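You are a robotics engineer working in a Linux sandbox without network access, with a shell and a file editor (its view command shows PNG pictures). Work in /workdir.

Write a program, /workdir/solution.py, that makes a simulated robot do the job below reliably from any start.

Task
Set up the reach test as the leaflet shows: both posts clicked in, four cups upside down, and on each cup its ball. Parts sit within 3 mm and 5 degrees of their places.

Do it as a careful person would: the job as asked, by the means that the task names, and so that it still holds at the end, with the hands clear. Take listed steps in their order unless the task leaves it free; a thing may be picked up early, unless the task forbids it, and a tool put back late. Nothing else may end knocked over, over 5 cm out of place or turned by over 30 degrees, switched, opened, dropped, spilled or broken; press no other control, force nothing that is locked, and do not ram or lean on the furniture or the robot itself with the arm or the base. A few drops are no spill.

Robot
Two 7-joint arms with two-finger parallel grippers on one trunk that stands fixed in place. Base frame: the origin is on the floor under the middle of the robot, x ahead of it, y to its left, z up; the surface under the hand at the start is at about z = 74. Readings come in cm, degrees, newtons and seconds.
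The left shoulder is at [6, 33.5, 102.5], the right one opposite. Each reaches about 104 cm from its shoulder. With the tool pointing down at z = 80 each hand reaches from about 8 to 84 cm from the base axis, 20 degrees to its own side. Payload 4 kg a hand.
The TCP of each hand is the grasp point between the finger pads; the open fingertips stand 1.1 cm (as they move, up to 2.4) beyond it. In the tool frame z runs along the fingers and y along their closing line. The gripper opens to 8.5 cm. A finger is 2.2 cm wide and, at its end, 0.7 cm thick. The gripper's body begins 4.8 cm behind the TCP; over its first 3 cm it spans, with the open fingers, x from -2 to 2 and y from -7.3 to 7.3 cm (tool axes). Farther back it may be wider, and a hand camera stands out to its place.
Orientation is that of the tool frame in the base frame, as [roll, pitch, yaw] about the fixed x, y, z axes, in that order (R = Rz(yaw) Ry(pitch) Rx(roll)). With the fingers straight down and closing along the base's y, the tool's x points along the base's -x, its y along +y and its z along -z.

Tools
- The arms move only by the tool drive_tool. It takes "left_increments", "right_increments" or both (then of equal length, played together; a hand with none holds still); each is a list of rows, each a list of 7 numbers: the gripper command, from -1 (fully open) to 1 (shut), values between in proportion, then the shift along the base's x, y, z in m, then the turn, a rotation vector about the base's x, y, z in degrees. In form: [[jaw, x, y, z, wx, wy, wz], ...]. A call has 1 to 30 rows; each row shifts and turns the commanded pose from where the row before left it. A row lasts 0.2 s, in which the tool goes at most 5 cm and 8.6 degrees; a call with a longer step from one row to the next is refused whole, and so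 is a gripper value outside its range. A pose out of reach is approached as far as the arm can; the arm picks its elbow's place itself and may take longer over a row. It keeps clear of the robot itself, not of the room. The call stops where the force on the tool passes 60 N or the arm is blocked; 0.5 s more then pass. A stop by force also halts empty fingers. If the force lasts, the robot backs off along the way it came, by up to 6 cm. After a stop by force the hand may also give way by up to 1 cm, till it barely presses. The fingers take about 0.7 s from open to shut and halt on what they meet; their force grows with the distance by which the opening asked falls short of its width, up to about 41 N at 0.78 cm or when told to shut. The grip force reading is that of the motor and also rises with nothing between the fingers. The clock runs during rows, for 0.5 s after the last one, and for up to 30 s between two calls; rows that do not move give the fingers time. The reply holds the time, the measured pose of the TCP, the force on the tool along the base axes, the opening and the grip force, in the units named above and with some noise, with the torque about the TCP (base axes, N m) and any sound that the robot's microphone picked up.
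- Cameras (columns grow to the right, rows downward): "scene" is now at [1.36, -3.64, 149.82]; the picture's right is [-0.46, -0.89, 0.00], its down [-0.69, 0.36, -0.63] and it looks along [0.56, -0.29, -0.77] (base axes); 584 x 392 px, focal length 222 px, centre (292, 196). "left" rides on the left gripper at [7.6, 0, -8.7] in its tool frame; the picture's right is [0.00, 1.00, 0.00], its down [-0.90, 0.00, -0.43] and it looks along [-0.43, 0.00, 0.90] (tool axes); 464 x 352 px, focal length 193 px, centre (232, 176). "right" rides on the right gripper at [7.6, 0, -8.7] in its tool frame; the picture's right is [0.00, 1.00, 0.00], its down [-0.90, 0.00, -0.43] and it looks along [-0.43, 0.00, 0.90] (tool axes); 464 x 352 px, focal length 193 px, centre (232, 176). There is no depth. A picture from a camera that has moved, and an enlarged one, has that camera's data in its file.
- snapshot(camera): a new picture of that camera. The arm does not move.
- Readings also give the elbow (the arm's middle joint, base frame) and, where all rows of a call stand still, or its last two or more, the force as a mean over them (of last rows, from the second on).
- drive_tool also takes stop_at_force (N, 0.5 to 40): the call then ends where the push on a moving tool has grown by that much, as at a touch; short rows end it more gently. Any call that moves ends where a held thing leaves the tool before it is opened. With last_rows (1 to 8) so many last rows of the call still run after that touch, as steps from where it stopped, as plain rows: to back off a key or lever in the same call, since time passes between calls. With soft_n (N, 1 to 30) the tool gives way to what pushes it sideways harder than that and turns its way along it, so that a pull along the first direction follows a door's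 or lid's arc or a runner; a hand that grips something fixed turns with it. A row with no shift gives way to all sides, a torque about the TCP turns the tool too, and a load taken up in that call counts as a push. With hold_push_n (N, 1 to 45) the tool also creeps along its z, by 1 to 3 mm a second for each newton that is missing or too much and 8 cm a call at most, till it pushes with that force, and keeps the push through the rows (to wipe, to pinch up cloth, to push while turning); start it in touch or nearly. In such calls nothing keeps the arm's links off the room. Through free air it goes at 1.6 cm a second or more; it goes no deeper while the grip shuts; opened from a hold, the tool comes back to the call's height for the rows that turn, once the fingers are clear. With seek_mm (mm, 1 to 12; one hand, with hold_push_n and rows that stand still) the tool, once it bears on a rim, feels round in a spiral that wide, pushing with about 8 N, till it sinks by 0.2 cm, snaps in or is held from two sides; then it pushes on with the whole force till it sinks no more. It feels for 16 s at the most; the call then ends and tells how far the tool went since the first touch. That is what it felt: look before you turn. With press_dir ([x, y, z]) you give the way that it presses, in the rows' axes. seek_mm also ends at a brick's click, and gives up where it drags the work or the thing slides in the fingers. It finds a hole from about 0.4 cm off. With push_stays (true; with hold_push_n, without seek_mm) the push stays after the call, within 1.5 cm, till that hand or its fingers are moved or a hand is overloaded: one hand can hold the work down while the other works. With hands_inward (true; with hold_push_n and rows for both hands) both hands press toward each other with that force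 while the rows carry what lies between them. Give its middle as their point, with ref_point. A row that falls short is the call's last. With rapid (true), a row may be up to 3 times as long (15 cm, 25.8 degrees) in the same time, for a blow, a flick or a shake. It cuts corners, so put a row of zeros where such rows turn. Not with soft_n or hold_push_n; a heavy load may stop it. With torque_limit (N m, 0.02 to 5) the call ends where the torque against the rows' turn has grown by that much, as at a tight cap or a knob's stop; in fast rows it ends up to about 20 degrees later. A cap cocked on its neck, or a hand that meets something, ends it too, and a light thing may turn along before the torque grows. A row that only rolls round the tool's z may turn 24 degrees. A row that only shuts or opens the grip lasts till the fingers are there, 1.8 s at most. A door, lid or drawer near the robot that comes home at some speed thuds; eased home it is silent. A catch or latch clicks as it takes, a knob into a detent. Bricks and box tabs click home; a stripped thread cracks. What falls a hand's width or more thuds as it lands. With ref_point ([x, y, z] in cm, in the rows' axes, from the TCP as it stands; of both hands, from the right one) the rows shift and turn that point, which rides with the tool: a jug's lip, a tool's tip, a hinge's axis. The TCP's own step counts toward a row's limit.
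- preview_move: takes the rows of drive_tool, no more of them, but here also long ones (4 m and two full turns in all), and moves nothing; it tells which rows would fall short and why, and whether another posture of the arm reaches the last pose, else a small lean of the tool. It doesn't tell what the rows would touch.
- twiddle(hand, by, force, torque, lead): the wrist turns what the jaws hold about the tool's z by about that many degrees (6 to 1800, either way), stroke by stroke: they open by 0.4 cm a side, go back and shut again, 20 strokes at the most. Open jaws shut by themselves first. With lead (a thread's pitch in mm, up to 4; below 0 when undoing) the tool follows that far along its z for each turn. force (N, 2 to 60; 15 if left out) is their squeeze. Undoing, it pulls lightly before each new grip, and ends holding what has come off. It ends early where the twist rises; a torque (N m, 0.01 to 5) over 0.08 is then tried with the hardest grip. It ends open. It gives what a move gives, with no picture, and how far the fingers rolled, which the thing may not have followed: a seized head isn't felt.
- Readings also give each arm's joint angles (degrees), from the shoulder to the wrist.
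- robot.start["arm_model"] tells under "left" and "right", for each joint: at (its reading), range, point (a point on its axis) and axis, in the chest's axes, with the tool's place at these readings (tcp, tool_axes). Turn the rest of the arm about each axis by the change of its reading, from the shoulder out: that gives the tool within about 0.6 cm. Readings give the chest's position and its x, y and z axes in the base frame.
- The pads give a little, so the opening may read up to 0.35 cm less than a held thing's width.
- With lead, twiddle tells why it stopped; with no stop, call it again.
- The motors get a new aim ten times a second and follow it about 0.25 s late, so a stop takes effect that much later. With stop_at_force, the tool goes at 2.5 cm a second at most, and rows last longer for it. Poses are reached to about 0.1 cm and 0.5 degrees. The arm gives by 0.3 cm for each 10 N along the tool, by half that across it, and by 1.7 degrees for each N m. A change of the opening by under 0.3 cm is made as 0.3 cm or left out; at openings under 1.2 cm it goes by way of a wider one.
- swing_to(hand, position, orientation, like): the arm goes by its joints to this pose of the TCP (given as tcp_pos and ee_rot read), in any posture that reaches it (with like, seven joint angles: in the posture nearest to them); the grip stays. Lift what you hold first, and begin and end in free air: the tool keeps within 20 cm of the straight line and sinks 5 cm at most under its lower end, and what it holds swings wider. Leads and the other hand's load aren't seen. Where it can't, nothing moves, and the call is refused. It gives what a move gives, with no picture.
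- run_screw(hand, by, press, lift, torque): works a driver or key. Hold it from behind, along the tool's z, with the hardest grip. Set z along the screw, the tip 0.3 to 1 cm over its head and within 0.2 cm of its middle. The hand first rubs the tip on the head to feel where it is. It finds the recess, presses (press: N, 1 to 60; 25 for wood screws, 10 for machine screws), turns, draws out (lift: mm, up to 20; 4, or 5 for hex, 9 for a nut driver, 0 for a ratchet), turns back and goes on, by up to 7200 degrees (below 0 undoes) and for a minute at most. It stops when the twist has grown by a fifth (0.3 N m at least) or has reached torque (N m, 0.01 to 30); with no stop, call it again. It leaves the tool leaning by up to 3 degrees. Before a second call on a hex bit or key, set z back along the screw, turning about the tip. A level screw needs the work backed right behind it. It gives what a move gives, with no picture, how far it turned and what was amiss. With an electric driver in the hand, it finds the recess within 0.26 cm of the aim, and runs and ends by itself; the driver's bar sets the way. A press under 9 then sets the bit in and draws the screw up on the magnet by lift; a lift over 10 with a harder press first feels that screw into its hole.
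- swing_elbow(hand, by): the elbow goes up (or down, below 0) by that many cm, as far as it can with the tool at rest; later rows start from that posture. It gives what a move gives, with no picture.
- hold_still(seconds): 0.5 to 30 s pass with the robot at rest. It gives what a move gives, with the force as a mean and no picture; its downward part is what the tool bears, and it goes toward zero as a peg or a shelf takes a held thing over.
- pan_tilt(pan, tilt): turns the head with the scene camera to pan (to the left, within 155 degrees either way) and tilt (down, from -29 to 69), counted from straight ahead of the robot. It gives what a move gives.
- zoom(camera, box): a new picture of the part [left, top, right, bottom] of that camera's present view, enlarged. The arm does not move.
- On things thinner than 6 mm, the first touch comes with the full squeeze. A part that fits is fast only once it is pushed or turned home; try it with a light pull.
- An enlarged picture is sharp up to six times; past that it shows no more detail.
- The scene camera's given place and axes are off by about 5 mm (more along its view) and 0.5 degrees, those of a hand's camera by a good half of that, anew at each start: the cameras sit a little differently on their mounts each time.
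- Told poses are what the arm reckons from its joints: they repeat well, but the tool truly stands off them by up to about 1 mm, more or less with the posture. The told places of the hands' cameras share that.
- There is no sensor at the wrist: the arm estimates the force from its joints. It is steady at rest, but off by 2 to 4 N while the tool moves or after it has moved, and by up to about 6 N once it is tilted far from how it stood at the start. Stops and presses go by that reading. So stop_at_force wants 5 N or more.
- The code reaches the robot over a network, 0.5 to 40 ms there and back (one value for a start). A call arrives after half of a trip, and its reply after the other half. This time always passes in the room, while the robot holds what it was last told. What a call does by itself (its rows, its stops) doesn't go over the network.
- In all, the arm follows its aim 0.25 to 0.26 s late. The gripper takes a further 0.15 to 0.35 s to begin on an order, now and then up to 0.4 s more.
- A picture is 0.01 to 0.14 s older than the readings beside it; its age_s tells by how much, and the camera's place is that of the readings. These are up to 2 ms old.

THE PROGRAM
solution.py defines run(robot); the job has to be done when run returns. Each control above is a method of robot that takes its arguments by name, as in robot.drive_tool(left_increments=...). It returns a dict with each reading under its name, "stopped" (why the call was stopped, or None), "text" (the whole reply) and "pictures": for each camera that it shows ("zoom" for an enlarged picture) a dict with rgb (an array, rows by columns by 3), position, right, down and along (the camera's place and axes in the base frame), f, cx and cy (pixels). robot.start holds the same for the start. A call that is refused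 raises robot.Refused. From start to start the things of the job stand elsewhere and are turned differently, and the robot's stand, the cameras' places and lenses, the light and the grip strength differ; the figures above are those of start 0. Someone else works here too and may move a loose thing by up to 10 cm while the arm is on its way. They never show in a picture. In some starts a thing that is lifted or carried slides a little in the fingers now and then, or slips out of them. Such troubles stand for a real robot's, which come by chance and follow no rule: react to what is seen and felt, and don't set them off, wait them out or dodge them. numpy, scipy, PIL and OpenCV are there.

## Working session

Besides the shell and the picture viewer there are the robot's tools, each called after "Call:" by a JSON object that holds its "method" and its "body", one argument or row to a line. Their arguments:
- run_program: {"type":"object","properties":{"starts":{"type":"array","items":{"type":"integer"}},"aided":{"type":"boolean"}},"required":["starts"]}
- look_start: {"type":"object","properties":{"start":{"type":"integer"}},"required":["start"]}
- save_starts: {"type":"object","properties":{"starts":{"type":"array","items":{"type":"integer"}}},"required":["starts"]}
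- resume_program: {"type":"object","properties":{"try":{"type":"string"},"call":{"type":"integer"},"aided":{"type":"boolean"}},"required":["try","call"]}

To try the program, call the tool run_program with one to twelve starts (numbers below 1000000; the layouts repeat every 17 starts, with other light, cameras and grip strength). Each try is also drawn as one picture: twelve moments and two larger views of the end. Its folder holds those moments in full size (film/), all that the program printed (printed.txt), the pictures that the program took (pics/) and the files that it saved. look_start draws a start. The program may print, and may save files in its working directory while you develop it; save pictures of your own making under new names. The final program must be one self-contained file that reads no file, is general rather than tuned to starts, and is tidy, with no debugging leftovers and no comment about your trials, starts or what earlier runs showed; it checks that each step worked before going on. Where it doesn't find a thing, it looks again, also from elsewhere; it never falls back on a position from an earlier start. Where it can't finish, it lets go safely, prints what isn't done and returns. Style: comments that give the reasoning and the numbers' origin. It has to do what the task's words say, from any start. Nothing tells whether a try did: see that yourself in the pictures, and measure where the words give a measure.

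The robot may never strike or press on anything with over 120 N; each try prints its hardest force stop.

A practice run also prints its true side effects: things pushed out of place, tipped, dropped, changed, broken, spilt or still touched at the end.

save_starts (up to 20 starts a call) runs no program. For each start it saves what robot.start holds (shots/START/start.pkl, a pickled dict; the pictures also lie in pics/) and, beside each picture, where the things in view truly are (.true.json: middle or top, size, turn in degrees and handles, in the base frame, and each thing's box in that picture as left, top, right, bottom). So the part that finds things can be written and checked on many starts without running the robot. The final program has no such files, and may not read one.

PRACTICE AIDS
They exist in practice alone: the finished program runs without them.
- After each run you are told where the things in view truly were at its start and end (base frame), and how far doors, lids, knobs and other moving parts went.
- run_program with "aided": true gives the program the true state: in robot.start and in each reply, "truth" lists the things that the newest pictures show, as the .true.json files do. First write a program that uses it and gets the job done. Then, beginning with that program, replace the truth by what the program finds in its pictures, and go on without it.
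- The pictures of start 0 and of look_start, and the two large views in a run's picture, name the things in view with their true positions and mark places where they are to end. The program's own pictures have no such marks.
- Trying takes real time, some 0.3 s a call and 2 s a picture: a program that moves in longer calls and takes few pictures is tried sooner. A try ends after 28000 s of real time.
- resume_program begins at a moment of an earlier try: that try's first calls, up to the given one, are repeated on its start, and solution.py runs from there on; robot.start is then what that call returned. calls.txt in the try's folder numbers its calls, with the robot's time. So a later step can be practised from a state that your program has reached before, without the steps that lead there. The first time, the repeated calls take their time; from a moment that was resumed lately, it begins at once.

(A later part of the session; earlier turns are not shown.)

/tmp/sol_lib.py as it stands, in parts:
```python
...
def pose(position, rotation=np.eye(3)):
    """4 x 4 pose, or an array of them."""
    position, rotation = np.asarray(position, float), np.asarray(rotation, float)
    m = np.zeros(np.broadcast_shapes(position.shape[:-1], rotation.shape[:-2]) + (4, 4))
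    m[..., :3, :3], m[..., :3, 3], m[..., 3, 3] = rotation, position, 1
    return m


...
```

Call:
{"method": "run_program", "body": {
  "starts": [7,8,9,10,11,12]
}}

```text
start 7: the program ran to its end; ended at 875 s after 441 calls; force stops 0; side effects: none; picture: runs/025_start7/film.png
truly, at the start (base frame, cm): target cup middle [40.2, 3.6, 76.2], turned 91.0 degrees; target ball middle [53.8, -24.1, 76.0], turned -7.0 degrees; target cup middle [68.1, 10.7, 76.2], turned 95.0 degrees; target ball middle [37.5, -30.4, 76.0], turned 56.0 degrees; target cup middle [59.4, 10.7, 76.2], turned 77.0 degrees; target ball middle [52.5, -38.8, 76.0], turned -86.0 degrees; target cup middle [46.0, 11.6, 76.2], turned 112.0 degrees; target ball middle [69.3, -41.0, 76.0], turned -128.0 degrees; short post middle [64.8, -6.1, 76.6], turned -34.0 degrees; tall post middle [69.8, -20.4, 75.9], turned 77.0 degrees; gripper finger middle [49.1, 28.9, 75.8], turned -90.0 degrees; gripper finger middle [53.9, 28.9, 75.8], turned -90.0 degrees; finger stand middle [51.5, 29.5, 74.7], turned -90.0 degrees; joint pin middle [49.0, 38.5, 74.8], turned -90.0 degrees; ball holder middle [59.0, -30.5, 74.5], turned -90.0 degrees; joint pin middle [49.0, 43.5, 74.8], turned -90.0 degrees
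truly, at the end (base frame, cm): target cup middle [31.5, 1.6, 76.2], turned 114.0 degrees; target ball middle [53.8, -24.1, 76.0], turned -7.0 degrees; target cup middle [59.4, -8.5, 81.8], turned 13.0 degrees; target ball middle [37.5, -30.4, 76.0], turned 56.0 degrees; target cup middle [59.4, 10.7, 76.2], turned 77.0 degrees; target ball middle [52.5, -38.8, 76.0], turned -86.0 degrees; target cup middle [59.4, -18.9, 85.2], turned -175.0 degrees; target ball middle [69.3, -41.0, 76.0], turned -128.0 degrees; short post middle [59.4, -8.4, 77.8], turned -90.0 degrees; tall post middle [59.4, -18.8, 79.5], turned 91.0 degrees; joint pin middle [49.0, 43.5, 74.8], turned -90.0 degrees; joint pin middle [49.0, 38.5, 74.8], turned -90.0 degrees; small servo middle [48.0, 48.5, 75.2], turned -90.0 degrees; gripper finger middle [49.1, 28.9, 75.8], turned -90.0 degrees; gripper finger middle [53.9, 28.9, 75.8], turned -90.0 degrees; finger stand middle [51.5, 29.5, 74.7], turned -90.0 degrees
.05 -0.07] sup=0.92 vis=1.00
[403 794s]   fit#47 check_placed yellow x=[ 0.01  0.   -0.01 -0.06 -0.15  4.53] sup=1.00 vis=1.00
[403 794s] survey missing ['red cup'] (1.1)
[411 794s] way right [ 65.92 -10.    99.83] roll -0 lean 15 sw -15 legs 1 (0.0)
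[413 798s] way right [36.06 -8.94 99.83] roll -15 lean 15 sw -30 legs 1 (0.0)
[415 802s] way right [ 65.92 -36.    99.83] roll -0 lean 15 sw 45 legs 4 (0.0)
[420 816s] way right [ 42.73 -36.   100.01] roll -0 lean -0 sw 30 legs 1 (0.0)
[422 818s] way right [ 52.   -34.   114.05] roll -60 lean -0 sw 0 legs 5 (0.0)
[427 836s] way left [65.92 16.   99.83] roll -0 lean 15 sw 30 legs 1 (0.0)
[429 838s] way left [35.92 16.   99.83] roll -0 lean 15 sw 45 legs 1 (0.0)
[431 842s] way left [65.92 42.   99.83] roll -0 lean 15 sw -30 legs 4 (0.0)
[436 857s] way left [35.92 42.   99.83] roll -0 lean 15 sw 45 legs 4 (0.0)
Red cup: it is nowhere to be seen.
Not done: red cup, purple cup, blue ball, pink ball, white ball, yellow ball
[441 875s] placed 4

start 8: the program ran to its end; ended at 204 s after 115 calls; force stops 0; side effects: none; picture: runs/025_start8/film.png
truly, at the start (base frame, cm): target cup middle [47.1, -5.6, 76.2], turned 64.0 degrees; target ball middle [74.9, 1.0, 76.0], turned -83.0 degrees; target cup middle [74.4, 9.5, 76.2], turned 124.0 degrees; target ball middle [69.3, -28.7, 76.0], turned -178.0 degrees; target cup middle [55.5, -0.2, 76.2], turned 85.0 degrees; target ball middle [47.1, -16.1, 76.0], turned 90.0 degrees; target cup middle [57.8, 12.0, 76.2], turned 124.0 degrees; target ball middle [38.5, -22.3, 76.0], turned -171.0 degrees; short post middle [69.3, -11.6, 76.6], turned -169.0 degrees; tall post middle [68.4, -46.0, 75.9], turned -48.0 degrees; gripper finger middle [54.1, 24.0, 75.8], turned -90.0 degrees; ball holder middle [64.0, -35.5, 74.5], turned -90.0 degrees; gripper finger middle [58.9, 24.0, 75.8], turned -90.0 degrees; finger stand middle [56.5, 24.5, 74.7], turned -90.0 degrees; joint pin middle [53.9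, 33.5, 74.8], turned -90.0 degrees; joint pin middle [53.9, 38.5, 74.8], turned -90.0 degrees
truly, at the end (base frame, cm): target cup middle [47.1, -5.6, 76.2], turned 64.0 degrees; target ball middle [81.0, -17.4, 76.0], turned -88.0 degrees; target cup middle [71.8, -3.9, 76.0], turned 57.0 degrees; target ball middle [69.3, -28.7, 76.0], turned -178.0 degrees; target cup middle [55.5, -0.2, 76.2], turned 85.0 degrees; target ball middle [47.1, -16.1, 76.0], turned 90.0 degrees; target cup middle [57.8, 12.0, 76.2], turned 124.0 degrees; target ball middle [38.5, -22.3, 76.0], turned -171.0 degrees; short post middle [64.4, -13.4, 77.8], turned -179.0 degrees; tall post middle [64.4, -23.8, 79.5], turned -180.0 degrees; gripper finger middle [54.1, 24.0, 75.8], turned -90.0 degrees; joint pin middle [53.9, 33.5, 74.8], turned -90.0 degrees; joint pin middle [53.9, 38.5, 74.8], turned -90.0 degrees; gripper finger middle [58.9, 24.0, 75.8], turned -90.0 degrees; small servo middle [53.0, 43.5, 75.2], turned -90.0 degrees; finger stand middle [56.5, 24.5, 74.7], turned -90.0 degrees
 0.05  1.11] sup=1.00 vis=0.63
[113 194s]   fit#30 check_placed blue x=[ 0.01 -0.   -0.    0.    0.01 -0.08] sup=1.00 vis=0.49
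[113 194s] survey missing ['white ball'] (1.2)
[113 194s] best_picking yellow cup at [70.89 -3.18 75.84] tilt 102 seated=True cost inf  (0.0)
[113 194s] best_picking yellow cup at [70.89 -3.18 75.84] tilt 102 seated=False cost inf  (0.0)
Yellow cup: there is no room to grasp it.
[115 194s]   fit#31 check_placed blue x=[ 0.01 -0.   -0.   -0.01  0.12  3.12] sup=1.00 vis=0.64
[115 194s]   fit#32 check_placed blue x=[-0.   -0.   -0.   -0.    0.01  0.09] sup=1.00 vis=0.49
[115 194s] survey missing ['white ball'] (1.2)
[115 194s] best_picking yellow cup at [70.89 -3.18 75.84] tilt 102 seated=True cost inf  (0.0)
[115 194s] best_picking yellow cup at [70.89 -3.18 75.84] tilt 102 seated=False cost inf  (0.0)
Yellow cup: there is no room to grasp it.
Not done: yellow cup, black cup, red cup, purple cup, blue ball, pink ball, white ball, yellow ball
[115 194s] placed 2

start 9: the program ran to its end; ended at 402 s after 258 calls; force stops 0; side effects: none; picture: runs/025_start9/film.png
truly, at the start (base frame, cm): target cup middle [41.0, -1.4, 76.2], turned 75.0 degrees; target ball middle [52.3, -23.8, 76.0], turned -57.0 degrees; target cup middle [61.3, 13.3, 76.2], turned 83.0 degrees; target ball middle [57.8, -37.3, 76.0], turned 107.0 degrees; target cup middle [60.0, 5.8, 76.2], turned 93.0 degrees; target ball middle [29.8, -13.6, 76.0], turned -59.0 degrees; target cup middle [44.1, 10.0, 76.2], turned 123.0 degrees; target ball middle [50.2, -40.7, 76.0], turned 171.0 degrees; short post middle [64.5, -2.5, 76.6], turned 142.0 degrees; tall post middle [67.8, -20.9, 75.9], turned 40.0 degrees; gripper finger middle [49.1, 29.0, 75.8], turned -90.0 degrees; gripper finger middle [53.9, 29.0, 75.8], turned -90.0 degrees; finger stand middle [51.5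, 29.5, 74.7], turned -90.0 degrees; ball holder middle [59.0, -30.5, 74.5], turned -90.0 degrees; joint pin middle [48.9, 38.5, 74.8], turned -90.0 degrees; joint pin middle [48.9, 43.5, 74.8], turned -90.0 degrees
truly, at the end (base frame, cm): target cup middle [41.0, -1.4, 76.2], turned 75.0 degrees; target ball middle [52.3, -23.8, 76.0], turned -57.0 degrees; target cup middle [61.5, 6.0, 76.2], turned 158.0 degrees; target ball middle [57.8, -37.3, 76.0], turned 107.0 degrees; target cup middle [60.4, 10.0, 76.2], turned 106.0 degrees; target ball middle [29.8, -13.6, 76.0], turned -59.0 degrees; target cup middle [44.1, 10.0, 76.2], turned 123.0 degrees; target ball middle [50.2, -40.7, 76.0], turned 171.0 degrees; short post middle [59.4, -8.4, 77.8], turned 180.0 degrees; tall post middle [59.4, -18.8, 79.5], turned 90.0 degrees; ball holder middle [59.0, -30.5, 74.5], turned -90.0 degrees; gripper finger middle [53.9, 29.0, 75.8], turned -90.0 degrees; gripper finger middle [49.1, 29.0, 75.8], turned -90.0 degrees; joint pin middle [48.9, 38.5, 74.8], turned -90.0 degrees; finger stand middle [51.5, 29.5, 74.7], turned -90.0 degrees; joint pin middle [48.9, 43.5, 74.8], turned -90.0 degrees
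239 375s]   fit#42 check_placed blue x=[ 0.   -0.   -0.   -0.05 -0.06 -3.67] sup=1.00 vis=0.67
[239 375s]   fit#43 check_placed blue x=[-0.   -0.    0.   -0.   -0.01  0.03] sup=1.00 vis=0.69
[239 375s]   fit#44 search yellow x=[ 0.15 -0.07  0.    0.02  0.01 -4.53] sup=0.22 vis=1.00
[239 375s] survey missing ['yellow cup'] (1.3)
[247 375s] way right [ 65.92 -10.    99.85] roll -0 lean 15 sw -15 legs 1 (0.0)
[249 380s] way right [36.06 -8.94 99.85] roll -15 lean 15 sw -30 legs 1 (0.0)
[251 385s] way right [ 65.92 -36.    99.85] roll -0 lean 15 sw 45 legs 4 (0.0)
[256 400s] way right [ 42.73 -36.   100.03] roll -0 lean -0 sw 30 legs 1 (0.0)
[258 402s] best_picking yellow cup at [60.83  5.27 75.85] tilt 102 seated=True cost inf  (0.1)
[258 402s] best_picking yellow cup at [60.83  5.27 75.85] tilt 102 seated=False cost inf  (0.1)
Yellow cup: there is no room to grasp it.
Not done: yellow cup, black cup, red cup, purple cup, blue ball, pink ball, white ball, yellow ball
[258 402s] placed 2

start 10: the program ran to its end; ended at 269 s after 200 calls; force stops 0; side effects: none; picture: runs/025_start10/film.png
truly, at the start (base frame, cm): target cup middle [43.7, 5.7, 76.2], turned 111.0 degrees; target ball middle [68.9, -19.3, 76.0], turned -99.0 degrees; target cup middle [62.2, 13.8, 76.2], turned 78.0 degrees; target ball middle [68.9, -42.1, 76.0], turned -115.0 degrees; target cup middle [69.2, 4.7, 76.2], turned 116.0 degrees; target ball middle [53.5, -23.8, 76.0], turned 173.0 degrees; target cup middle [53.6, 4.4, 76.2], turned 89.0 degrees; target ball middle [43.0, -8.4, 76.0], turned -118.0 degrees; short post middle [67.5, -4.7, 76.6], turned 47.0 degrees; tall post middle [35.6, -16.4, 75.9], turned 89.0 degrees; gripper finger middle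 [53.9, 28.9, 75.8], turned -90.0 degrees; gripper finger middle [49.1, 28.9, 75.8], turned -90.0 degrees; finger stand middle [51.5, 29.5, 74.7], turned -90.0 degrees; joint pin middle [49.0, 38.5, 74.8], turned -90.0 degrees; ball holder middle [59.0, -30.5, 74.5], turned -90.0 degrees; gripper palm middle [68.5, 27.6, 76.3], turned -90.0 degrees
truly, at the end (base frame, cm): target cup middle [43.7, 5.7, 76.2], turned 111.0 degrees; target ball middle [68.9, -19.3, 76.0], turned -99.0 degrees; target cup middle [67.1, 12.9, 76.0], turned 88.0 degrees; target ball middle [68.9, -42.1, 76.0], turned -115.0 degrees; target cup middle [69.2, 4.7, 76.2], turned 116.0 degrees; target ball middle [53.5, -23.8, 76.0], turned 173.0 degrees; target cup middle [53.6, 4.4, 76.2], turned 89.0 degrees; target ball middle [43.0, -8.4, 76.0], turned -118.0 degrees; short post middle [59.4, -8.4, 77.8], turned 0.0 degrees; tall post middle [59.4, -18.8, 79.5], turned 90.0 degrees; reach test leaflet middle [87.4, -9.7, 87.3], turned -88.0 degrees; ball holder middle [59.0, -30.5, 74.5], turned -90.0 degrees; gripper finger middle [53.9, 28.9, 75.8], turned -90.0 degrees; gripper finger middle [49.1, 28.9, 75.8], turned -90.0 degrees; joint pin middle [49.0, 38.5, 74.8], turned -90.0 degrees; finger stand middle [51.5, 29.5, 74.7], turned -90.0 degrees
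e cost inf  (0.0)
[187 262s] best_picking yellow cup at [65.93 13.77 75.96] tilt 102 seated=False cost inf  (0.0)
Yellow cup: there is no room to grasp it.
[187 262s] way right [ 52.   -34.   114.19] roll -60 lean -0 sw 0 legs 1 (0.0)
[190 264s]   fit#35 check_placed blue x=[-0.   -0.   -0.   -0.02 -0.01 -0.09] sup=1.00 vis=0.68
[190 264s]   fit#36 check_placed blue x=[ 0.   -0.   -0.   -0.01 -0.   -0.03] sup=1.00 vis=0.67
[190 264s]   fit#37 search yellow x=[ 0.06  0.27  0.   -0.    0.    3.75] sup=0.23 vis=1.00
[190 264s] survey missing ['yellow cup'] (1.3)
[198 264s] way right [ 65.92 -10.    99.97] roll -0 lean 15 sw -15 legs 1 (0.0)
[200 269s] best_picking yellow cup at [65.98 13.74 75.96] tilt 102 seated=True cost inf  (0.0)
[200 269s] best_picking yellow cup at [65.98 13.74 75.96] tilt 102 seated=False cost inf  (0.0)
Yellow cup: there is no room to grasp it.
Not done: yellow cup, black cup, red cup, purple cup, blue ball, pink ball, white ball, yellow ball
[200 269s] placed 2

start 11: the program ran to its end; ended at 450 s after 237 calls; force stops 0; side effects: none; picture: runs/025_start11/film.png
truly, at the start (base frame, cm): target cup middle [51.7, 5.6, 76.2], turned 83.0 degrees; target ball middle [71.3, -9.8, 76.0], turned -35.0 degrees; target cup middle [71.1, 12.8, 76.2], turned 76.0 degrees; target ball middle [52.4, -40.6, 76.0], turned -118.0 degrees; target cup middle [61.5, 6.1, 76.2], turned 93.0 degrees; target ball middle [43.5, -19.4, 76.0], turned -1.0 degrees; target cup middle [43.5, 13.4, 76.2], turned 110.0 degrees; target ball middle [35.9, -11.5, 76.0], turned 33.0 degrees; short post middle [40.5, -2.2, 76.6], turned 41.0 degrees; tall post middle [72.5, -40.2, 75.9], turned 65.0 degrees; gripper finger middle [49.1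, 29.0, 75.8], turned -90.0 degrees; gripper finger middle [53.9, 29.0, 75.8], turned -90.0 degrees; finger stand middle [51.5, 29.5, 74.7], turned -90.0 degrees; joint pin middle [48.9, 38.5, 74.8], turned -90.0 degrees; joint pin middle [48.9, 43.5, 74.8], turned -90.0 degrees; gripper palm middle [68.5, 27.7, 76.3], turned -90.0 degrees
truly, at the end (base frame, cm): target cup middle [51.7, 5.6, 76.2], turned 83.0 degrees; target ball middle [73.9, 0.9, 76.0], turned -60.0 degrees; target cup middle [59.4, -8.3, 81.8], turned 122.0 degrees; target ball middle [52.4, -40.6, 76.0], turned -118.0 degrees; target cup middle [61.5, 6.1, 76.2], turned 93.0 degrees; target ball middle [43.5, -19.4, 76.0], turned -1.0 degrees; target cup middle [73.9, -27.7, 76.1], turned -165.0 degrees; target ball middle [35.9, -11.5, 76.0], turned 33.0 degrees; short post middle [59.4, -8.4, 77.8], turned 90.0 degrees; tall post middle [59.4, -18.8, 79.5], turned 91.0 degrees; gripper finger middle [53.9, 29.0, 75.8], turned -90.0 degrees; gripper finger middle [49.1, 29.0, 75.8], turned -90.0 degrees; joint pin middle [48.9, 38.5, 74.8], turned -90.0 degrees; finger stand middle [51.5, 29.5, 74.7], turned -90.0 degrees; ball holder middle [59.0, -30.5, 74.5], turned -90.0 degrees; joint pin middle [48.9, 43.5, 74.8], turned -90.0 degrees
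 there is no room to grasp it.
[235 441s]   fit#60 check_placed yellow x=[ 0.01  0.   -0.01  0.02 -0.19 -7.67] sup=0.99 vis=1.00
[235 441s]   fit#61 check_placed blue x=[ 0.   -0.   -0.   -0.01 -0.01  0.06] sup=1.00 vis=0.69
[235 441s] best_picking black cup at [ 75.69 -27.67  75.86] tilt 102 seated=True cost inf  (0.0)
[235 441s] best_picking black cup at [ 75.69 -27.67  75.86] tilt 102 seated=False cost inf  (0.0)
Black cup: there is no room to grasp it.
[237 441s]   fit#62 check_placed yellow x=[ 0.   -0.   -0.01  0.1  -0.12 -0.38] sup=0.96 vis=1.00
[237 441s]   fit#63 check_placed blue x=[ 0.   -0.   -0.    0.   -0.01 -0.  ] sup=1.00 vis=0.69
[237 441s] best_picking black cup at [ 75.69 -27.67  75.86] tilt 102 seated=True cost inf  (0.0)
[237 441s] best_picking black cup at [ 75.69 -27.67  75.86] tilt 102 seated=False cost inf  (0.0)
Black cup: there is no room to grasp it.
Not done: black cup, red cup, purple cup, blue ball, pink ball, white ball, yellow ball
[237 441s] placed 3

start 12: the program ran to its end; ended at 383 s after 209 calls; force stops 0; side effects: none; picture: runs/025_start12/film.png
truly, at the start (base frame, cm): target cup middle [49.0, -8.5, 76.2], turned 124.0 degrees; target ball middle [52.4, -25.8, 76.0], turned 23.0 degrees; target cup middle [66.4, 7.9, 76.2], turned 89.0 degrees; target ball middle [45.6, -33.5, 76.0], turned 144.0 degrees; target cup middle [70.5, 0.9, 76.2], turned 81.0 degrees; target ball middle [79.2, -4.9, 76.0], turned -76.0 degrees; target cup middle [49.3, 8.6, 76.2], turned 70.0 degrees; target ball middle [46.7, -17.7, 76.0], turned -63.0 degrees; short post middle [76.5, -25.9, 76.6], turned -71.0 degrees; tall post middle [81.0, 3.2, 75.9], turned -175.0 degrees; gripper finger middle [59.1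, 23.9, 75.8], turned -90.0 degrees; gripper finger middle [63.9, 23.9, 75.8], turned -90.0 degrees; finger stand middle [61.5, 24.5, 74.7], turned -90.0 degrees; joint pin middle [59.0, 33.5, 74.8], turned -90.0 degrees; ball holder middle [69.0, -35.5, 74.5], turned -90.0 degrees; joint pin middle [59.0, 38.5, 74.8], turned -90.0 degrees
truly, at the end (base frame, cm): target cup middle [49.0, -8.5, 76.2], turned 124.0 degrees; target ball middle [52.4, -25.8, 76.0], turned 23.0 degrees; target cup middle [66.4, 7.9, 76.2], turned 89.0 degrees; target ball middle [45.6, -33.5, 76.0], turned 144.0 degrees; target cup middle [70.5, 0.9, 76.2], turned 81.0 degrees; target ball middle [79.2, -4.9, 76.0], turned -76.0 degrees; target cup middle [49.3, 8.6, 76.2], turned 70.0 degrees; target ball middle [46.7, -17.7, 76.0], turned -63.0 degrees; short post middle [76.5, -25.9, 76.6], turned -71.0 degrees; tall post middle [69.4, -23.8, 79.5], turned 180.0 degrees; ball holder middle [69.0, -35.5, 74.5], turned -90.0 degrees; reach test leaflet middle [93.1, -22.8, 87.3], turned -90.0 degrees; gripper finger middle [59.1, 23.9, 75.8], turned -90.0 degrees; joint pin middle [59.0, 33.5, 74.8], turned -90.0 degrees; joint pin middle [59.0, 38.5, 74.8], turned -90.0 degrees; small servo middle [58.0, 43.5, 75.2], turned -90.0 degrees
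0 sw 0 legs 1 (0.0)
[201 370s]   fit#49 check_placed blue x=[-0.    0.   -0.   -0.01 -0.04  0.02] sup=1.00 vis=0.42
[201 370s] best_picking short post at [ 76.64 -25.93  78.25] tilt 0 seated=True cost inf  (0.1)
[201 370s] best_picking short post at [ 76.64 -25.93  78.25] tilt 0 seated=False cost 3.9 right [ 76.39 -25.83  79.26] roll -22 lean 15 sw 0 (0.1)
[202 373s] grip 6.98 -> 7.04 F 0.1 (0.0)
[202 373s] way right [ 76.39 -25.83  85.26] roll -22 lean 15 sw 0 legs 1 (0.0)
[204 375s]   fit#50 approach blue x=[ 0.   -0.01 -0.02 -0.04  0.06  0.03] sup=1.00 vis=0.69
[204 375s]   fit#51 approach blue x=[ 0.   -0.01 -0.02 -0.04  0.06  0.03] sup=1.00 vis=0.68
[204 375s]   fit#52 approach blue x=[ 0.   -0.01 -0.02 -0.04  0.06  0.01] sup=1.00 vis=0.68
[207 379s]   fit#53 pick blue x=[0. 0. 0. 0. 0. 0.] sup=0.00 vis=0.00
Short post: it isn't between the fingers.
Not done: short post, yellow cup, black cup, red cup, purple cup, blue ball, pink ball, white ball, yellow ball
[209 383s] placed 1
```

```bash
cd /workdir; cat > lg.sh <<'E'
#!/bin/sh
# lg.sh run [grep-args]: log without routine lines
grep -v '^\s*$' runs/$1/printed.txt | grep -v -E "check_placed|search| way |calibrate" | sed -E 's/stopped in row [0-9]+ \((left|right) hand\): //; s/the force on the tool changed by as much.*/FORCE/; s/; the commanded pose.*//; s/ +/ /g' | cut -c1-150
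E
chmod +x lg.sh; for s in 8 9 10; do echo == $s; ./lg.sh 025_start$s | grep -A22 -m1 "best_picking yellow cup" | head -22; done
```

```text
== 8
[82 149s] best_picking yellow cup at [74.27 9.66 77.27] tilt 0 seated=True cost 3.9 left [73.88 10.18 78.39] roll -54 lean 30 sw -15 (0.2)
[88 166s] fit#16 approach yellow x=[ 0.2 -0.01 -0.04 -0.14 0.05 -0.13] sup=1.00 vis=1.00
[92 171s] fit#17 pick yellow x=[-0.06 -0.02 0. -0.07 -0.04 -4.37] sup=0.95 vis=1.00
[93 172s] grip 3.50 -> 3.77 F 7.2 (0.0)
[95 175s] swing_to left z 86.77 F [-1.3, -2.8, 0.6] stopped: stopped (left hand): the held thing left the tool
Yellow cup: the left arm's swing was stopped: stopped (left hand): the held thing left the tool
[103 194s] survey missing ['white ball'] (1.5)
[103 194s] best_picking yellow cup at [70.89 -3.18 75.84] tilt 102 seated=True cost inf (0.1)
[103 194s] best_picking yellow cup at [70.89 -3.18 75.84] tilt 102 seated=False cost inf (0.0)
Yellow cup: there is no room to grasp it.
[105 194s] survey missing ['white ball'] (1.2)
[105 194s] best_picking yellow cup at [70.89 -3.18 75.84] tilt 102 seated=True cost inf (0.0)
[105 194s] best_picking yellow cup at [70.89 -3.18 75.84] tilt 102 seated=False cost inf (0.0)
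Yellow cup: there is no room to grasp it.
[107 194s] survey missing ['white ball'] (1.2)
[107 194s] best_picking yellow cup at [70.89 -3.18 75.84] tilt 102 seated=True cost inf (0.0)
[107 194s] best_picking yellow cup at [70.89 -3.18 75.84] tilt 102 seated=False cost inf (0.0)
Yellow cup: there is no room to grasp it.
[109 194s] survey missing ['white ball'] (1.2)
[109 194s] best_picking yellow cup at [70.89 -3.18 75.84] tilt 102 seated=True cost inf (0.0)
[109 194s] best_picking yellow cup at [70.89 -3.18 75.84] tilt 102 seated=False cost inf (0.0)
Yellow cup: there is no room to grasp it.
== 9
[128 252s] best_picking yellow cup at [61.17 13.21 77.27] tilt 0 seated=True cost 3.8 left [61.21 13.54 78.52] roll -98 lean 15 sw 0 (0.4)
[134 268s] fit#22 approach yellow x=[ 0.27 0.24 0.09 -0.63 0.34 1.69] sup=0.94 vis=1.00
[138 272s] fit#23 pick yellow x=[-0.01 0.07 -0.13 -0.14 -0.22 4.17] sup=0.99 vis=1.00
[139 274s] grip 3.50 -> 3.67 F 7.3 (0.0)
[141 278s] swing_to left z 93.37 F [1.0, -2.8, -0.3] stopped: stopped (left hand): the held thing left the tool
Yellow cup: the left arm's swing was stopped: stopped (left hand): the held thing left the tool
[149 297s] survey missing ['yellow cup'] (1.5)
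[161 306s] best_picking yellow cup at [60.54 5.56 75.87] tilt 102 seated=True cost inf (0.0)
[161 306s] best_picking yellow cup at [60.54 5.56 75.87] tilt 102 seated=False cost inf (0.0)
Yellow cup: there is no room to grasp it.
[164 310s] survey missing ['yellow cup'] (1.3)
[176 319s] best_picking yellow cup at [60.56 5.55 75.87] tilt 102 seated=True cost inf (0.0)
[176 319s] best_picking yellow cup at [60.56 5.55 75.87] tilt 102 seated=False cost inf (0.0)
Yellow cup: there is no room to grasp it.
[179 323s] survey missing ['yellow cup'] (1.4)
[191 332s] best_picking yellow cup at [60.5 5.54 75.86] tilt 102 seated=True cost inf (0.0)
[191 332s] best_picking yellow cup at [60.5 5.54 75.86] tilt 102 seated=False cost inf (0.0)
Yellow cup: there is no room to grasp it.
[194 336s] survey missing ['yellow cup'] (1.3)
[206 345s] best_picking yellow cup at [60.77 5.71 75.85] tilt 102 seated=True cost inf (0.1)
[206 345s] best_picking yellow cup at [60.77 5.71 75.85] tilt 102 seated=False cost inf (0.1)
Yellow cup: there is no room to grasp it.
== 10
[80 148s] best_picking yellow cup at [62.06 14.03 77.38] tilt 0 seated=True cost 3.7 left [62.02 14.36 78.64] roll -83 lean 15 sw 0 (0.4)
[86 165s] fit#16 approach yellow x=[ 0.26 -0.01 0.05 -1.59 0.09 1.84] sup=0.93 vis=1.00
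[89 169s] fit#17 pick yellow x=[-0.01 -0.01 -0.1 0.52 -0.31 0.79] sup=1.00 vis=1.00
[90 170s] grip 3.50 -> 3.67 F 7.0 (0.0)
[91 171s] drive_tool left z 84.68 F [1.0, -0.5, -0.3] stopped: the held thing left the tool
Yellow cup: the left hand ended 0.1 cm short (the held thing left the tool
[99 189s] survey missing ['yellow cup'] (1.3)
[109 193s] best_picking yellow cup at [65.83 12.98 75.95] tilt 102 seated=True cost inf (0.0)
[109 193s] best_picking yellow cup at [65.83 12.98 75.95] tilt 102 seated=False cost inf (0.0)
Yellow cup: there is no room to grasp it.
[112 196s] survey missing ['yellow cup'] (1.2)
[122 200s] best_picking yellow cup at [65.94 13.76 75.96] tilt 102 seated=True cost inf (0.0)
[122 200s] best_picking yellow cup at [65.94 13.76 75.96] tilt 102 seated=False cost inf (0.0)
Yellow cup: there is no room to grasp it.
[125 202s] survey missing ['yellow cup'] (1.3)
[144 227s] best_picking yellow cup at [68.12 13.82 75.95] tilt 102 seated=True cost inf (0.0)
[144 227s] best_picking yellow cup at [68.12 13.82 75.95] tilt 102 seated=False cost inf (0.0)
Yellow cup: there is no room to grasp it.
[151 244s] survey missing ['yellow cup'] (1.2)
[161 249s] best_picking yellow cup at [65.95 13.67 75.96] tilt 102 seated=True cost inf (0.0)
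[161 249s] best_picking yellow cup at [65.95 13.67 75.96] tilt 102 seated=False cost inf (0.0)
Yellow cup: there is no room to grasp it.
```

```bash
cd /workdir && ls && wc -l src/*.py && cat src/00_head.py src/10_kin.py src/15_shapes.py
```

```text
__pycache__
base.py
body.py
dev.py
dims.py
ed.py
lg.sh
lib.py
mk.sh
pics
pk.py
resume.txt
runs
sel.py
sh.py
shots
solution.py
src
start0
stats.py
t_all.py
t_fit.py
t_held.py
t_leg.py
t_plan.py
t_prof.py
t_seq.py
t_show.py
t_survey.py
t_white.py
v
    8 src/00_head.py
  137 src/10_kin.py
  160 src/15_shapes.py
  214 src/20_view.py
  113 src/30_room.py
   74 src/35_find.py
  132 src/40_robot.py
  180 src/50_plan.py
  409 src/60_job.py
   83 src/90_debug.py
 1510 total
import re
from itertools import product

import cv2
import numpy as np
from scipy import ndimage
from scipy.spatial.distance import cdist
from scipy.spatial.transform import Rotation


# ---------------------------------------------------------------- small geometry

def unit(v):
    v = np.asarray(v, float)
    return v / np.maximum(np.linalg.norm(v, axis=-1, keepdims=True), 1e-12)


def turn(rotvec):
    """Rotation matrix of a rotation vector in degrees."""
    return Rotation.from_rotvec(np.asarray(rotvec, float), degrees=True).as_matrix()


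def turn_between(a, b):
    """Rotation vector (degrees, base axes) that takes orientation a to b."""
    return Rotation.from_matrix(b @ np.swapaxes(a, -1, -2)).as_rotvec(degrees=True)


def about(axis, degrees):
    """Rotation matrices about x (0), y (1) or z (2) for an array of angles."""
    t = np.radians(np.asarray(degrees, float))
    m = np.zeros(t.shape + (3, 3))
    i, j = (axis + 1) % 3, (axis + 2) % 3
    m[..., axis, axis] = 1
    m[..., i, i] = m[..., j, j] = np.cos(t)
    m[..., j, i] = np.sin(t)
    m[..., i, j] = -np.sin(t)
    return m


def pose(position, rotation=np.eye(3)):
    """4 x 4 pose, or an array of them."""
    position, rotation = np.asarray(position, float), np.asarray(rotation, float)
    m = np.zeros(np.broadcast_shapes(position.shape[:-1], rotation.shape[:-2]) + (4, 4))
    m[..., :3, :3], m[..., :3, 3], m[..., 3, 3] = rotation, position, 1
    return m


def shifted(p, by):
    p = np.array(p)
    p[..., :3, 3] += by
    return p


def apply(p, points):
    """Points (n x 3) given in the frame of pose(s) p, in the outer frame."""
    return np.asarray(points, float) @ np.swapaxes(p[..., :3, :3], -1, -2) + p[..., None, :3, 3]


def between(a, b, fractions):
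    """Poses on the straight move from a to b."""
    f = np.asarray(fractions, float)[:, None]
    return pose(a[:3, 3] + f * (b[:3, 3] - a[:3, 3]),
                turn(f * turn_between(a[:3, :3], b[:3, :3])) @ a[:3, :3])


def wrap(degrees, period=360):
    return (np.asarray(degrees) + period / 2) % period - period / 2


def angle(a, b):
    return np.degrees(np.arccos(np.clip(np.sum(unit(a) * unit(b), -1), -1, 1)))


UP = np.array([0.0, 0.0, 1.0])
POINT_DOWN = np.diag([-1.0, 1.0, -1.0])     # fingers down, camera on the robot's side


# ---------------------------------------------------------------- arm kinematics

class Arm:
    """Shoulder, elbow and wrist of one arm, from robot.start["arm_model"].

    The joints' side offsets (under 0.7 cm) are left out: this model only chooses postures and
    judges clearances; the robot itself solves for the exact pose.
    """

    def __init__(self, model, chest):
        points, axes = np.array(model["point"]), unit(model["axis"])
        tcp, tool = np.array(model["tcp"]), np.array(model["tool_axes"]).T
        for j, at in enumerate(model["at"]):    # unwind to all-zero readings: arm straight up
            back = turn(-at * axes[j])
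            points[j + 1:] = (points[j + 1:] - points[j]) @ back.T + points[j]
            axes[j + 1:] = axes[j + 1:] @ back.T
            tcp, tool = back @ (tcp - points[j]) + points[j], back @ tool
        self.sign = np.sign(axes.sum(1))
        self.shoulder = points[1] + chest
        self.upper, self.fore, self.hand = np.diff([points[1, 2], points[3, 2], points[5, 2], tcp[2]])
        self.tool = np.round(tool)
        self.low, self.high = np.array(model["range"], float).T
        # Keep joints 2, 4 and 6 bent, off their singular postures, and the camera off the forearm.
        self.low[1::2], self.high[5] = (2, 20, 4), 112

    def forward(self, q):
        """Elbow, wrist and tool pose for joint readings q (... x 7)."""
        a = np.asarray(q, float) * self.sign
        r = about(2, a[..., 0]) @ about(1, a[..., 1])
        elbow = self.shoulder + self.upper * r[..., 2]
        r = r @ about(2, a[..., 2]) @ about(1, a[..., 3])
        wrist = elbow + self.fore * r[..., 2]
        r = r @ about(2, a[..., 4]) @ about(1, a[..., 5]) @ about(2, a[..., 6])
        return elbow, wrist, pose(wrist + self.hand * r[..., 2], r @ self.tool)

    def _circle(self, wrist):
        line = unit(wrist - self.shoulder)
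        top = unit(UP - line * line[..., 2:])
        return line, top, np.cross(top, line)

    def swivel(self, q):
        """Where the elbow is on its circle: 0 at the top, positive to the left."""
        elbow, wrist, _ = self.forward(q)
        _, top, left = self._circle(wrist)
        out = elbow - self.shoulder
        return np.degrees(np.arctan2(np.sum(out * left, -1), np.sum(out * top, -1)))

    def inverse(self, tool, swivel):
        """Joint readings for tool pose(s), with joints 2, 4 and 6 bent forward; NaN out of reach."""
        wrist = tool[..., :3, 3] - self.hand * tool[..., :3, 2]
        reach = np.linalg.norm(wrist - self.shoulder, axis=-1, keepdims=True)
        line, top, left = self._circle(wrist)
        along = (self.upper ** 2 - self.fore ** 2 + reach ** 2) / (2 * reach)
        radius = np.sqrt(np.maximum(self.upper ** 2 - along ** 2, 0))
        s = np.radians(np.asarray(swivel, float))[..., None]
        upper = along * line + radius * (np.cos(s) * top + np.sin(s) * left)
        angles, r = [], np.eye(3)
        for link in (upper, wrist - self.shoulder - upper, tool[..., :3, 2]):
            v = unit(np.einsum("...ji,...j->...i", r, link))
            angles += [np.degrees(np.arctan2(v[..., 1], v[..., 0])), angle(v, UP)]
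            r = r @ about(2, angles[-2]) @ about(1, angles[-1])
        rest = np.swapaxes(r, -1, -2) @ tool[..., :3, :3] @ self.tool.T
        angles.append(np.degrees(np.arctan2(rest[..., 1, 0], rest[..., 0, 0])))
        return np.where(radius > 0, np.stack(angles, -1) * self.sign, np.nan)

    def slack(self, q):
        """Degrees left to the nearest end of a joint's range (-99 out of reach)."""
        return np.nan_to_num(np.minimum(q - self.low, self.high - q).min(-1), nan=-99)


# ---------------------------------------------------------------- the kit (cm, measured in pictures)

def lathe(profile, at=(0, 0), sides=48):
    """Corners of a convex solid of revolution from (radius, z) pairs."""
    a = np.arange(sides) * 2 * np.pi / sides
    return np.concatenate([np.c_[at[0] + r * np.cos(a), at[1] + r * np.sin(a), np.full(sides, z)]
                           for r, z in profile])


def square(profile, at=(0, 0), bevel=0.06):
    """Corners of a square bar with bevelled edges from (half width, z) pairs."""
    return np.array([[at[0] + i * (r - bevel * k), at[1] + j * (r - bevel * (1 - k)), z]
                     for r, z in profile for i in (-1, 1) for j in (-1, 1) for k in (0, 1)])


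class Shape:
    """A part as it stands when placed, z up. Its origin is the point on its axis where it is
    gripped, `foot` above its lower end; the other heights count from that end.

    grip: its width between the pads, how much less the fingers are asked for, and the share of its
    width by which it then flattens; solids: convex pieces of what shows in the part's colour; bulk:
    (radius, from, to) cylinders that enclose it; rests: the tilts in which it can rest on the
    table; twins: the turns that leave it alike; seat: where the next part stands on it.
    """

    def __init__(self, kind, foot, grip, solids, bulk, rests, twins, seat=0.0):
        self.kind, self.foot, self.rests, self.seat = kind, foot, rests, seat - foot
        self.width, self.squeeze, self.give = grip
        self.twins = pose(np.zeros(3), twins.reshape(-1, 3, 3))
        self.solids = [solid - foot * UP for solid in solids]
        self.bulk = np.array(bulk, float) - [0, foot, foot]
        self.hull = np.concatenate(self.solids)
        if kind == "cup":
            self.hull = np.r_[self.hull, lathe([(2.5, -foot)])]     # its white lip

    def resting(self, xy, level, heading=0.0, tilt=0.0, roll=0.0):
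        r = about(2, heading) @ about(1, tilt) @ about(2, roll)
        return pose([xy[0], xy[1], level - (self.hull @ r[2]).min()], r)

    def distance(self, place, points):
        local = (points - place[:3, 3]) @ place[:3, :3]
        if self.kind == "ball":
            return np.linalg.norm(local, axis=-1) - self.foot
        radius, z = np.hypot(local[..., 0], local[..., 1]), local[..., 2]
        return np.min([box_distance(radius - r, np.maximum(low - z, z - high))
                       for r, low, high in self.bulk], 0)

    def spheres(self):
        """(x, y, z, radius) rows that cover the part."""
        if self.kind == "ball":
            return np.array([[0, 0, 0, self.foot]])
        rings = lathe([(r - 0.3, z) for r, low, high in self.bulk for z in (low + 0.2, high - 0.2)], sides=8)
        return np.c_[rings, np.full(len(rings), 0.5)]


def box_distance(*beyond):
    """Signed distance to a box, from how far points lie beyond its faces along each axis."""
    beyond = np.array(beyond)
    return np.linalg.norm(np.maximum(beyond, 0), axis=0) + np.minimum(beyond.max(0), 0)


def post_shape(h):
    """A 2 cm peg, a 2.4 cm shank, a 5.4 cm disc and a cone that centres the cup. Lying, it rests on
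    the disc's rim and the peg's end."""
    return Shape("post", h - 0.95, (5.38, 5.38, 0),
                 [square([(0.86, 0), (1.0, 0.15), (1.0, 1.25)], bevel=0.0),
                  square([(1.13, 1.25), (1.19, 1.31), (1.19, h - 1.1)]),
                  lathe([(2.36, h - 1.31), (2.69, h - 1.1), (2.69, h - 0.8)]),
                  lathe([(2.1, h - 0.8), (1.69, h)])],
                 [(1.6, 0, h - 1.4), (2.7, h - 1.4, h - 0.8), (2.1, h - 0.8, h)],
                 (0, 90 - np.degrees(np.arctan(1.7 / (h - 1.25))), 180),
                 about(2, (0, 90, 180, 270)), seat=h - 0.8)


def slants(rolls, leans):
    """Rolls x leans of turns: the top tipped toward -x, then turned about z."""
    return about(2, rolls)[:, None] @ about(1, -np.asarray(leans))


ROLLS = np.arange(0, 360, 15)
SHORT_POST, TALL_POST = post_shape(5.2), post_shape(8.6)
# Cups and balls are thin shells that a full grip crushes; these squeezes give 10 and 6 N.
# The ball sinks about 0.1 cm into the dimple in the 4.5 cm cup's bottom.
CUP = Shape("cup", 3.2, (3.9, 0.4, 0.025),
            [lathe([(2.23, 0.08), (2.07, 1.5), (1.82, 3.0), (1.57, 4.27), (1.48, 4.45), (1.3, 4.5)])],
            [(2.5, 0, 0.3), (2.25, 0.3, 1.5), (2.05, 1.5, 3), (1.85, 3, 4.5)], (0, 102, 180),
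            about(2, ROLLS), seat=4.4)
BALL = Shape("ball", 2.0, (4.0, 0.65, 0.1),
             [lathe([(2 * np.sin(a), 2 - 2 * np.cos(a)) for a in np.linspace(0, np.pi, 21)], sides=40)],
             [(2, 0, 4)], (0,), slants(ROLLS, range(-30, 61, 15)))

TABLE_LEVEL = 74.0      # as told; the calibration refines it
# The plate's frame: origin in the middle of its top, x away from the ruler, y to the left.
PLATE_HALF, PLATE_THICK, SOCKET_DEPTH = (7.0, 11.0), 1.2, 1.22
SOCKETS, BOSSES = [(3.3, 2.6), (3.3, -7.8)], [(-3.3, 7.8), (-3.3, -2.6)]
PLATE_SLAB = np.array([[i * PLATE_HALF[0], j * PLATE_HALF[1], z]
                       for i in (-1, 1) for j in (-1, 1) for z in (0, -PLATE_THICK)])
PLATE_BLUE = ([square([(1.38, 0.0), (1.44, 0.06), (1.44, 1.17), (1.38, 1.23)], at) for at in SOCKETS]
              + [lathe([(2.05, -0.03), (1.79, 0.68)], at) for at in BOSSES])


class Part:
    def __init__(self, name, shape, colour, seat):
        self.name, self.shape, self.colour = name, shape, colour
        self.seat = seat        # a place on the plate, or the part that it stands on
        self.pose = None        # where it was last seen
        self.placed = False
        self.redone = 0         # how often it was found out of its place

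    def goal(self, plate):
        if isinstance(self.seat, Part):
            return self.seat.goal(plate) @ pose((self.seat.shape.seat + self.shape.foot) * UP)
        return plate @ pose([*self.seat, self.shape.foot])


def leaflet_steps():
    """The parts in the order of the leaflet's steps 2 to 6."""
    tall = Part("tall post", TALL_POST, "blue", SOCKETS[1])
    short = Part("short post", SHORT_POST, "blue", SOCKETS[0])
    cups = {colour: Part(colour + " cup", CUP, colour, seat) for colour, seat in
            (("yellow", short), ("black", tall), ("red", BOSSES[0]), ("purple", BOSSES[1]))}
    balls = [Part(colour + " ball", BALL, colour, cups[cup]) for colour, cup in
             (("blue", "yellow"), ("pink", "black"), ("white", "red"), ("yellow", "purple"))]
    return [tall, short, *cups.values(), *balls]


# ---------------------------------------------------------------- the robot's bulk

FULL_OPEN = 8.53
CAMERA = pose([7.6, 0, -8.7], np.array([[0, 1, 0], [-0.903, 0, -0.43], [-0.43, 0, 0.903]]).T)


def fingertip(opening):
    """How far the tips stand beyond the TCP: they swing on 5.7 cm links, from 1.1 when open."""
    return np.sqrt(5.715 ** 2 - (opening / 2 - 0.5) ** 2) - 3.23


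def hand_spheres(opening):
    """(x, y, z, radius) rows, tool frame, that cover the hand as the other hand's camera sees it."""
    y, tip = opening / 2, fingertip(opening)
    side = [(x, y + 0.35, tip - 0.33, 0.37) for x in (-0.8, -0.27, 0.27, 0.8)]                  # pad
    side += [(x, y + 0.6, tip - z, 0.65) for x in (-0.55, 0.55) for z in (1.1, 1.9, 2.7, 3.5)]
    for t in np.linspace(0, 1, 5):                                                              # links
        side += [(x, y + 2.4 + t * (3.5 - y), tip - 5.2 - 4.5 * t, 1.0) for x in (-0.6, 0.6)]
        side += [(x, y + 0.8 + t * (0.5 - y), tip - 4.4 - t * (3.1 + tip), 0.9) for x in (-1.1, 0, 1.1)]
    side += [(0, 1.2, -6.8, 2.1), (0, 2.6, -8.6, 2.1),                                          # palm
             (-4.6, 0.8, -9.6, 2.0), (-4.6, 0.8, -11, 2.0), (5.9, 3, -15.2, 1.9)]               # boxes
    middle = [(8.1, 0, -9.9, 2.1), (5.2, 0, -11.4, 1.0), (5.9, 0, -15.2, 1.9)]                  # cameras
    middle += [(0, 0, z, 4.0) for z in (-12.5, -15.5, -19, -23, -27)]                           # wrist
    return np.r_[side, np.array(side) * [1, -1, 1, 1], middle]


def arm_spheres(arm, q):
    """Centres (... x n x 3) and radii of spheres that cover the links from the upper arm to the wrist."""
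    elbow, wrist, _ = arm.forward(q)
    centres = ([arm.shoulder + t * (elbow - arm.shoulder) for t in (0.2, 0.4, 0.6, 0.8)]
               + [elbow + t * (wrist - elbow) for t in (0, 0.25, 0.5, 0.75, 1)])
    return np.stack(centres, -2), np.array([5.5, 5.5, 5.5, 6.5, 8.0, 6.5, 5.0, 5.0, 6.0])
```

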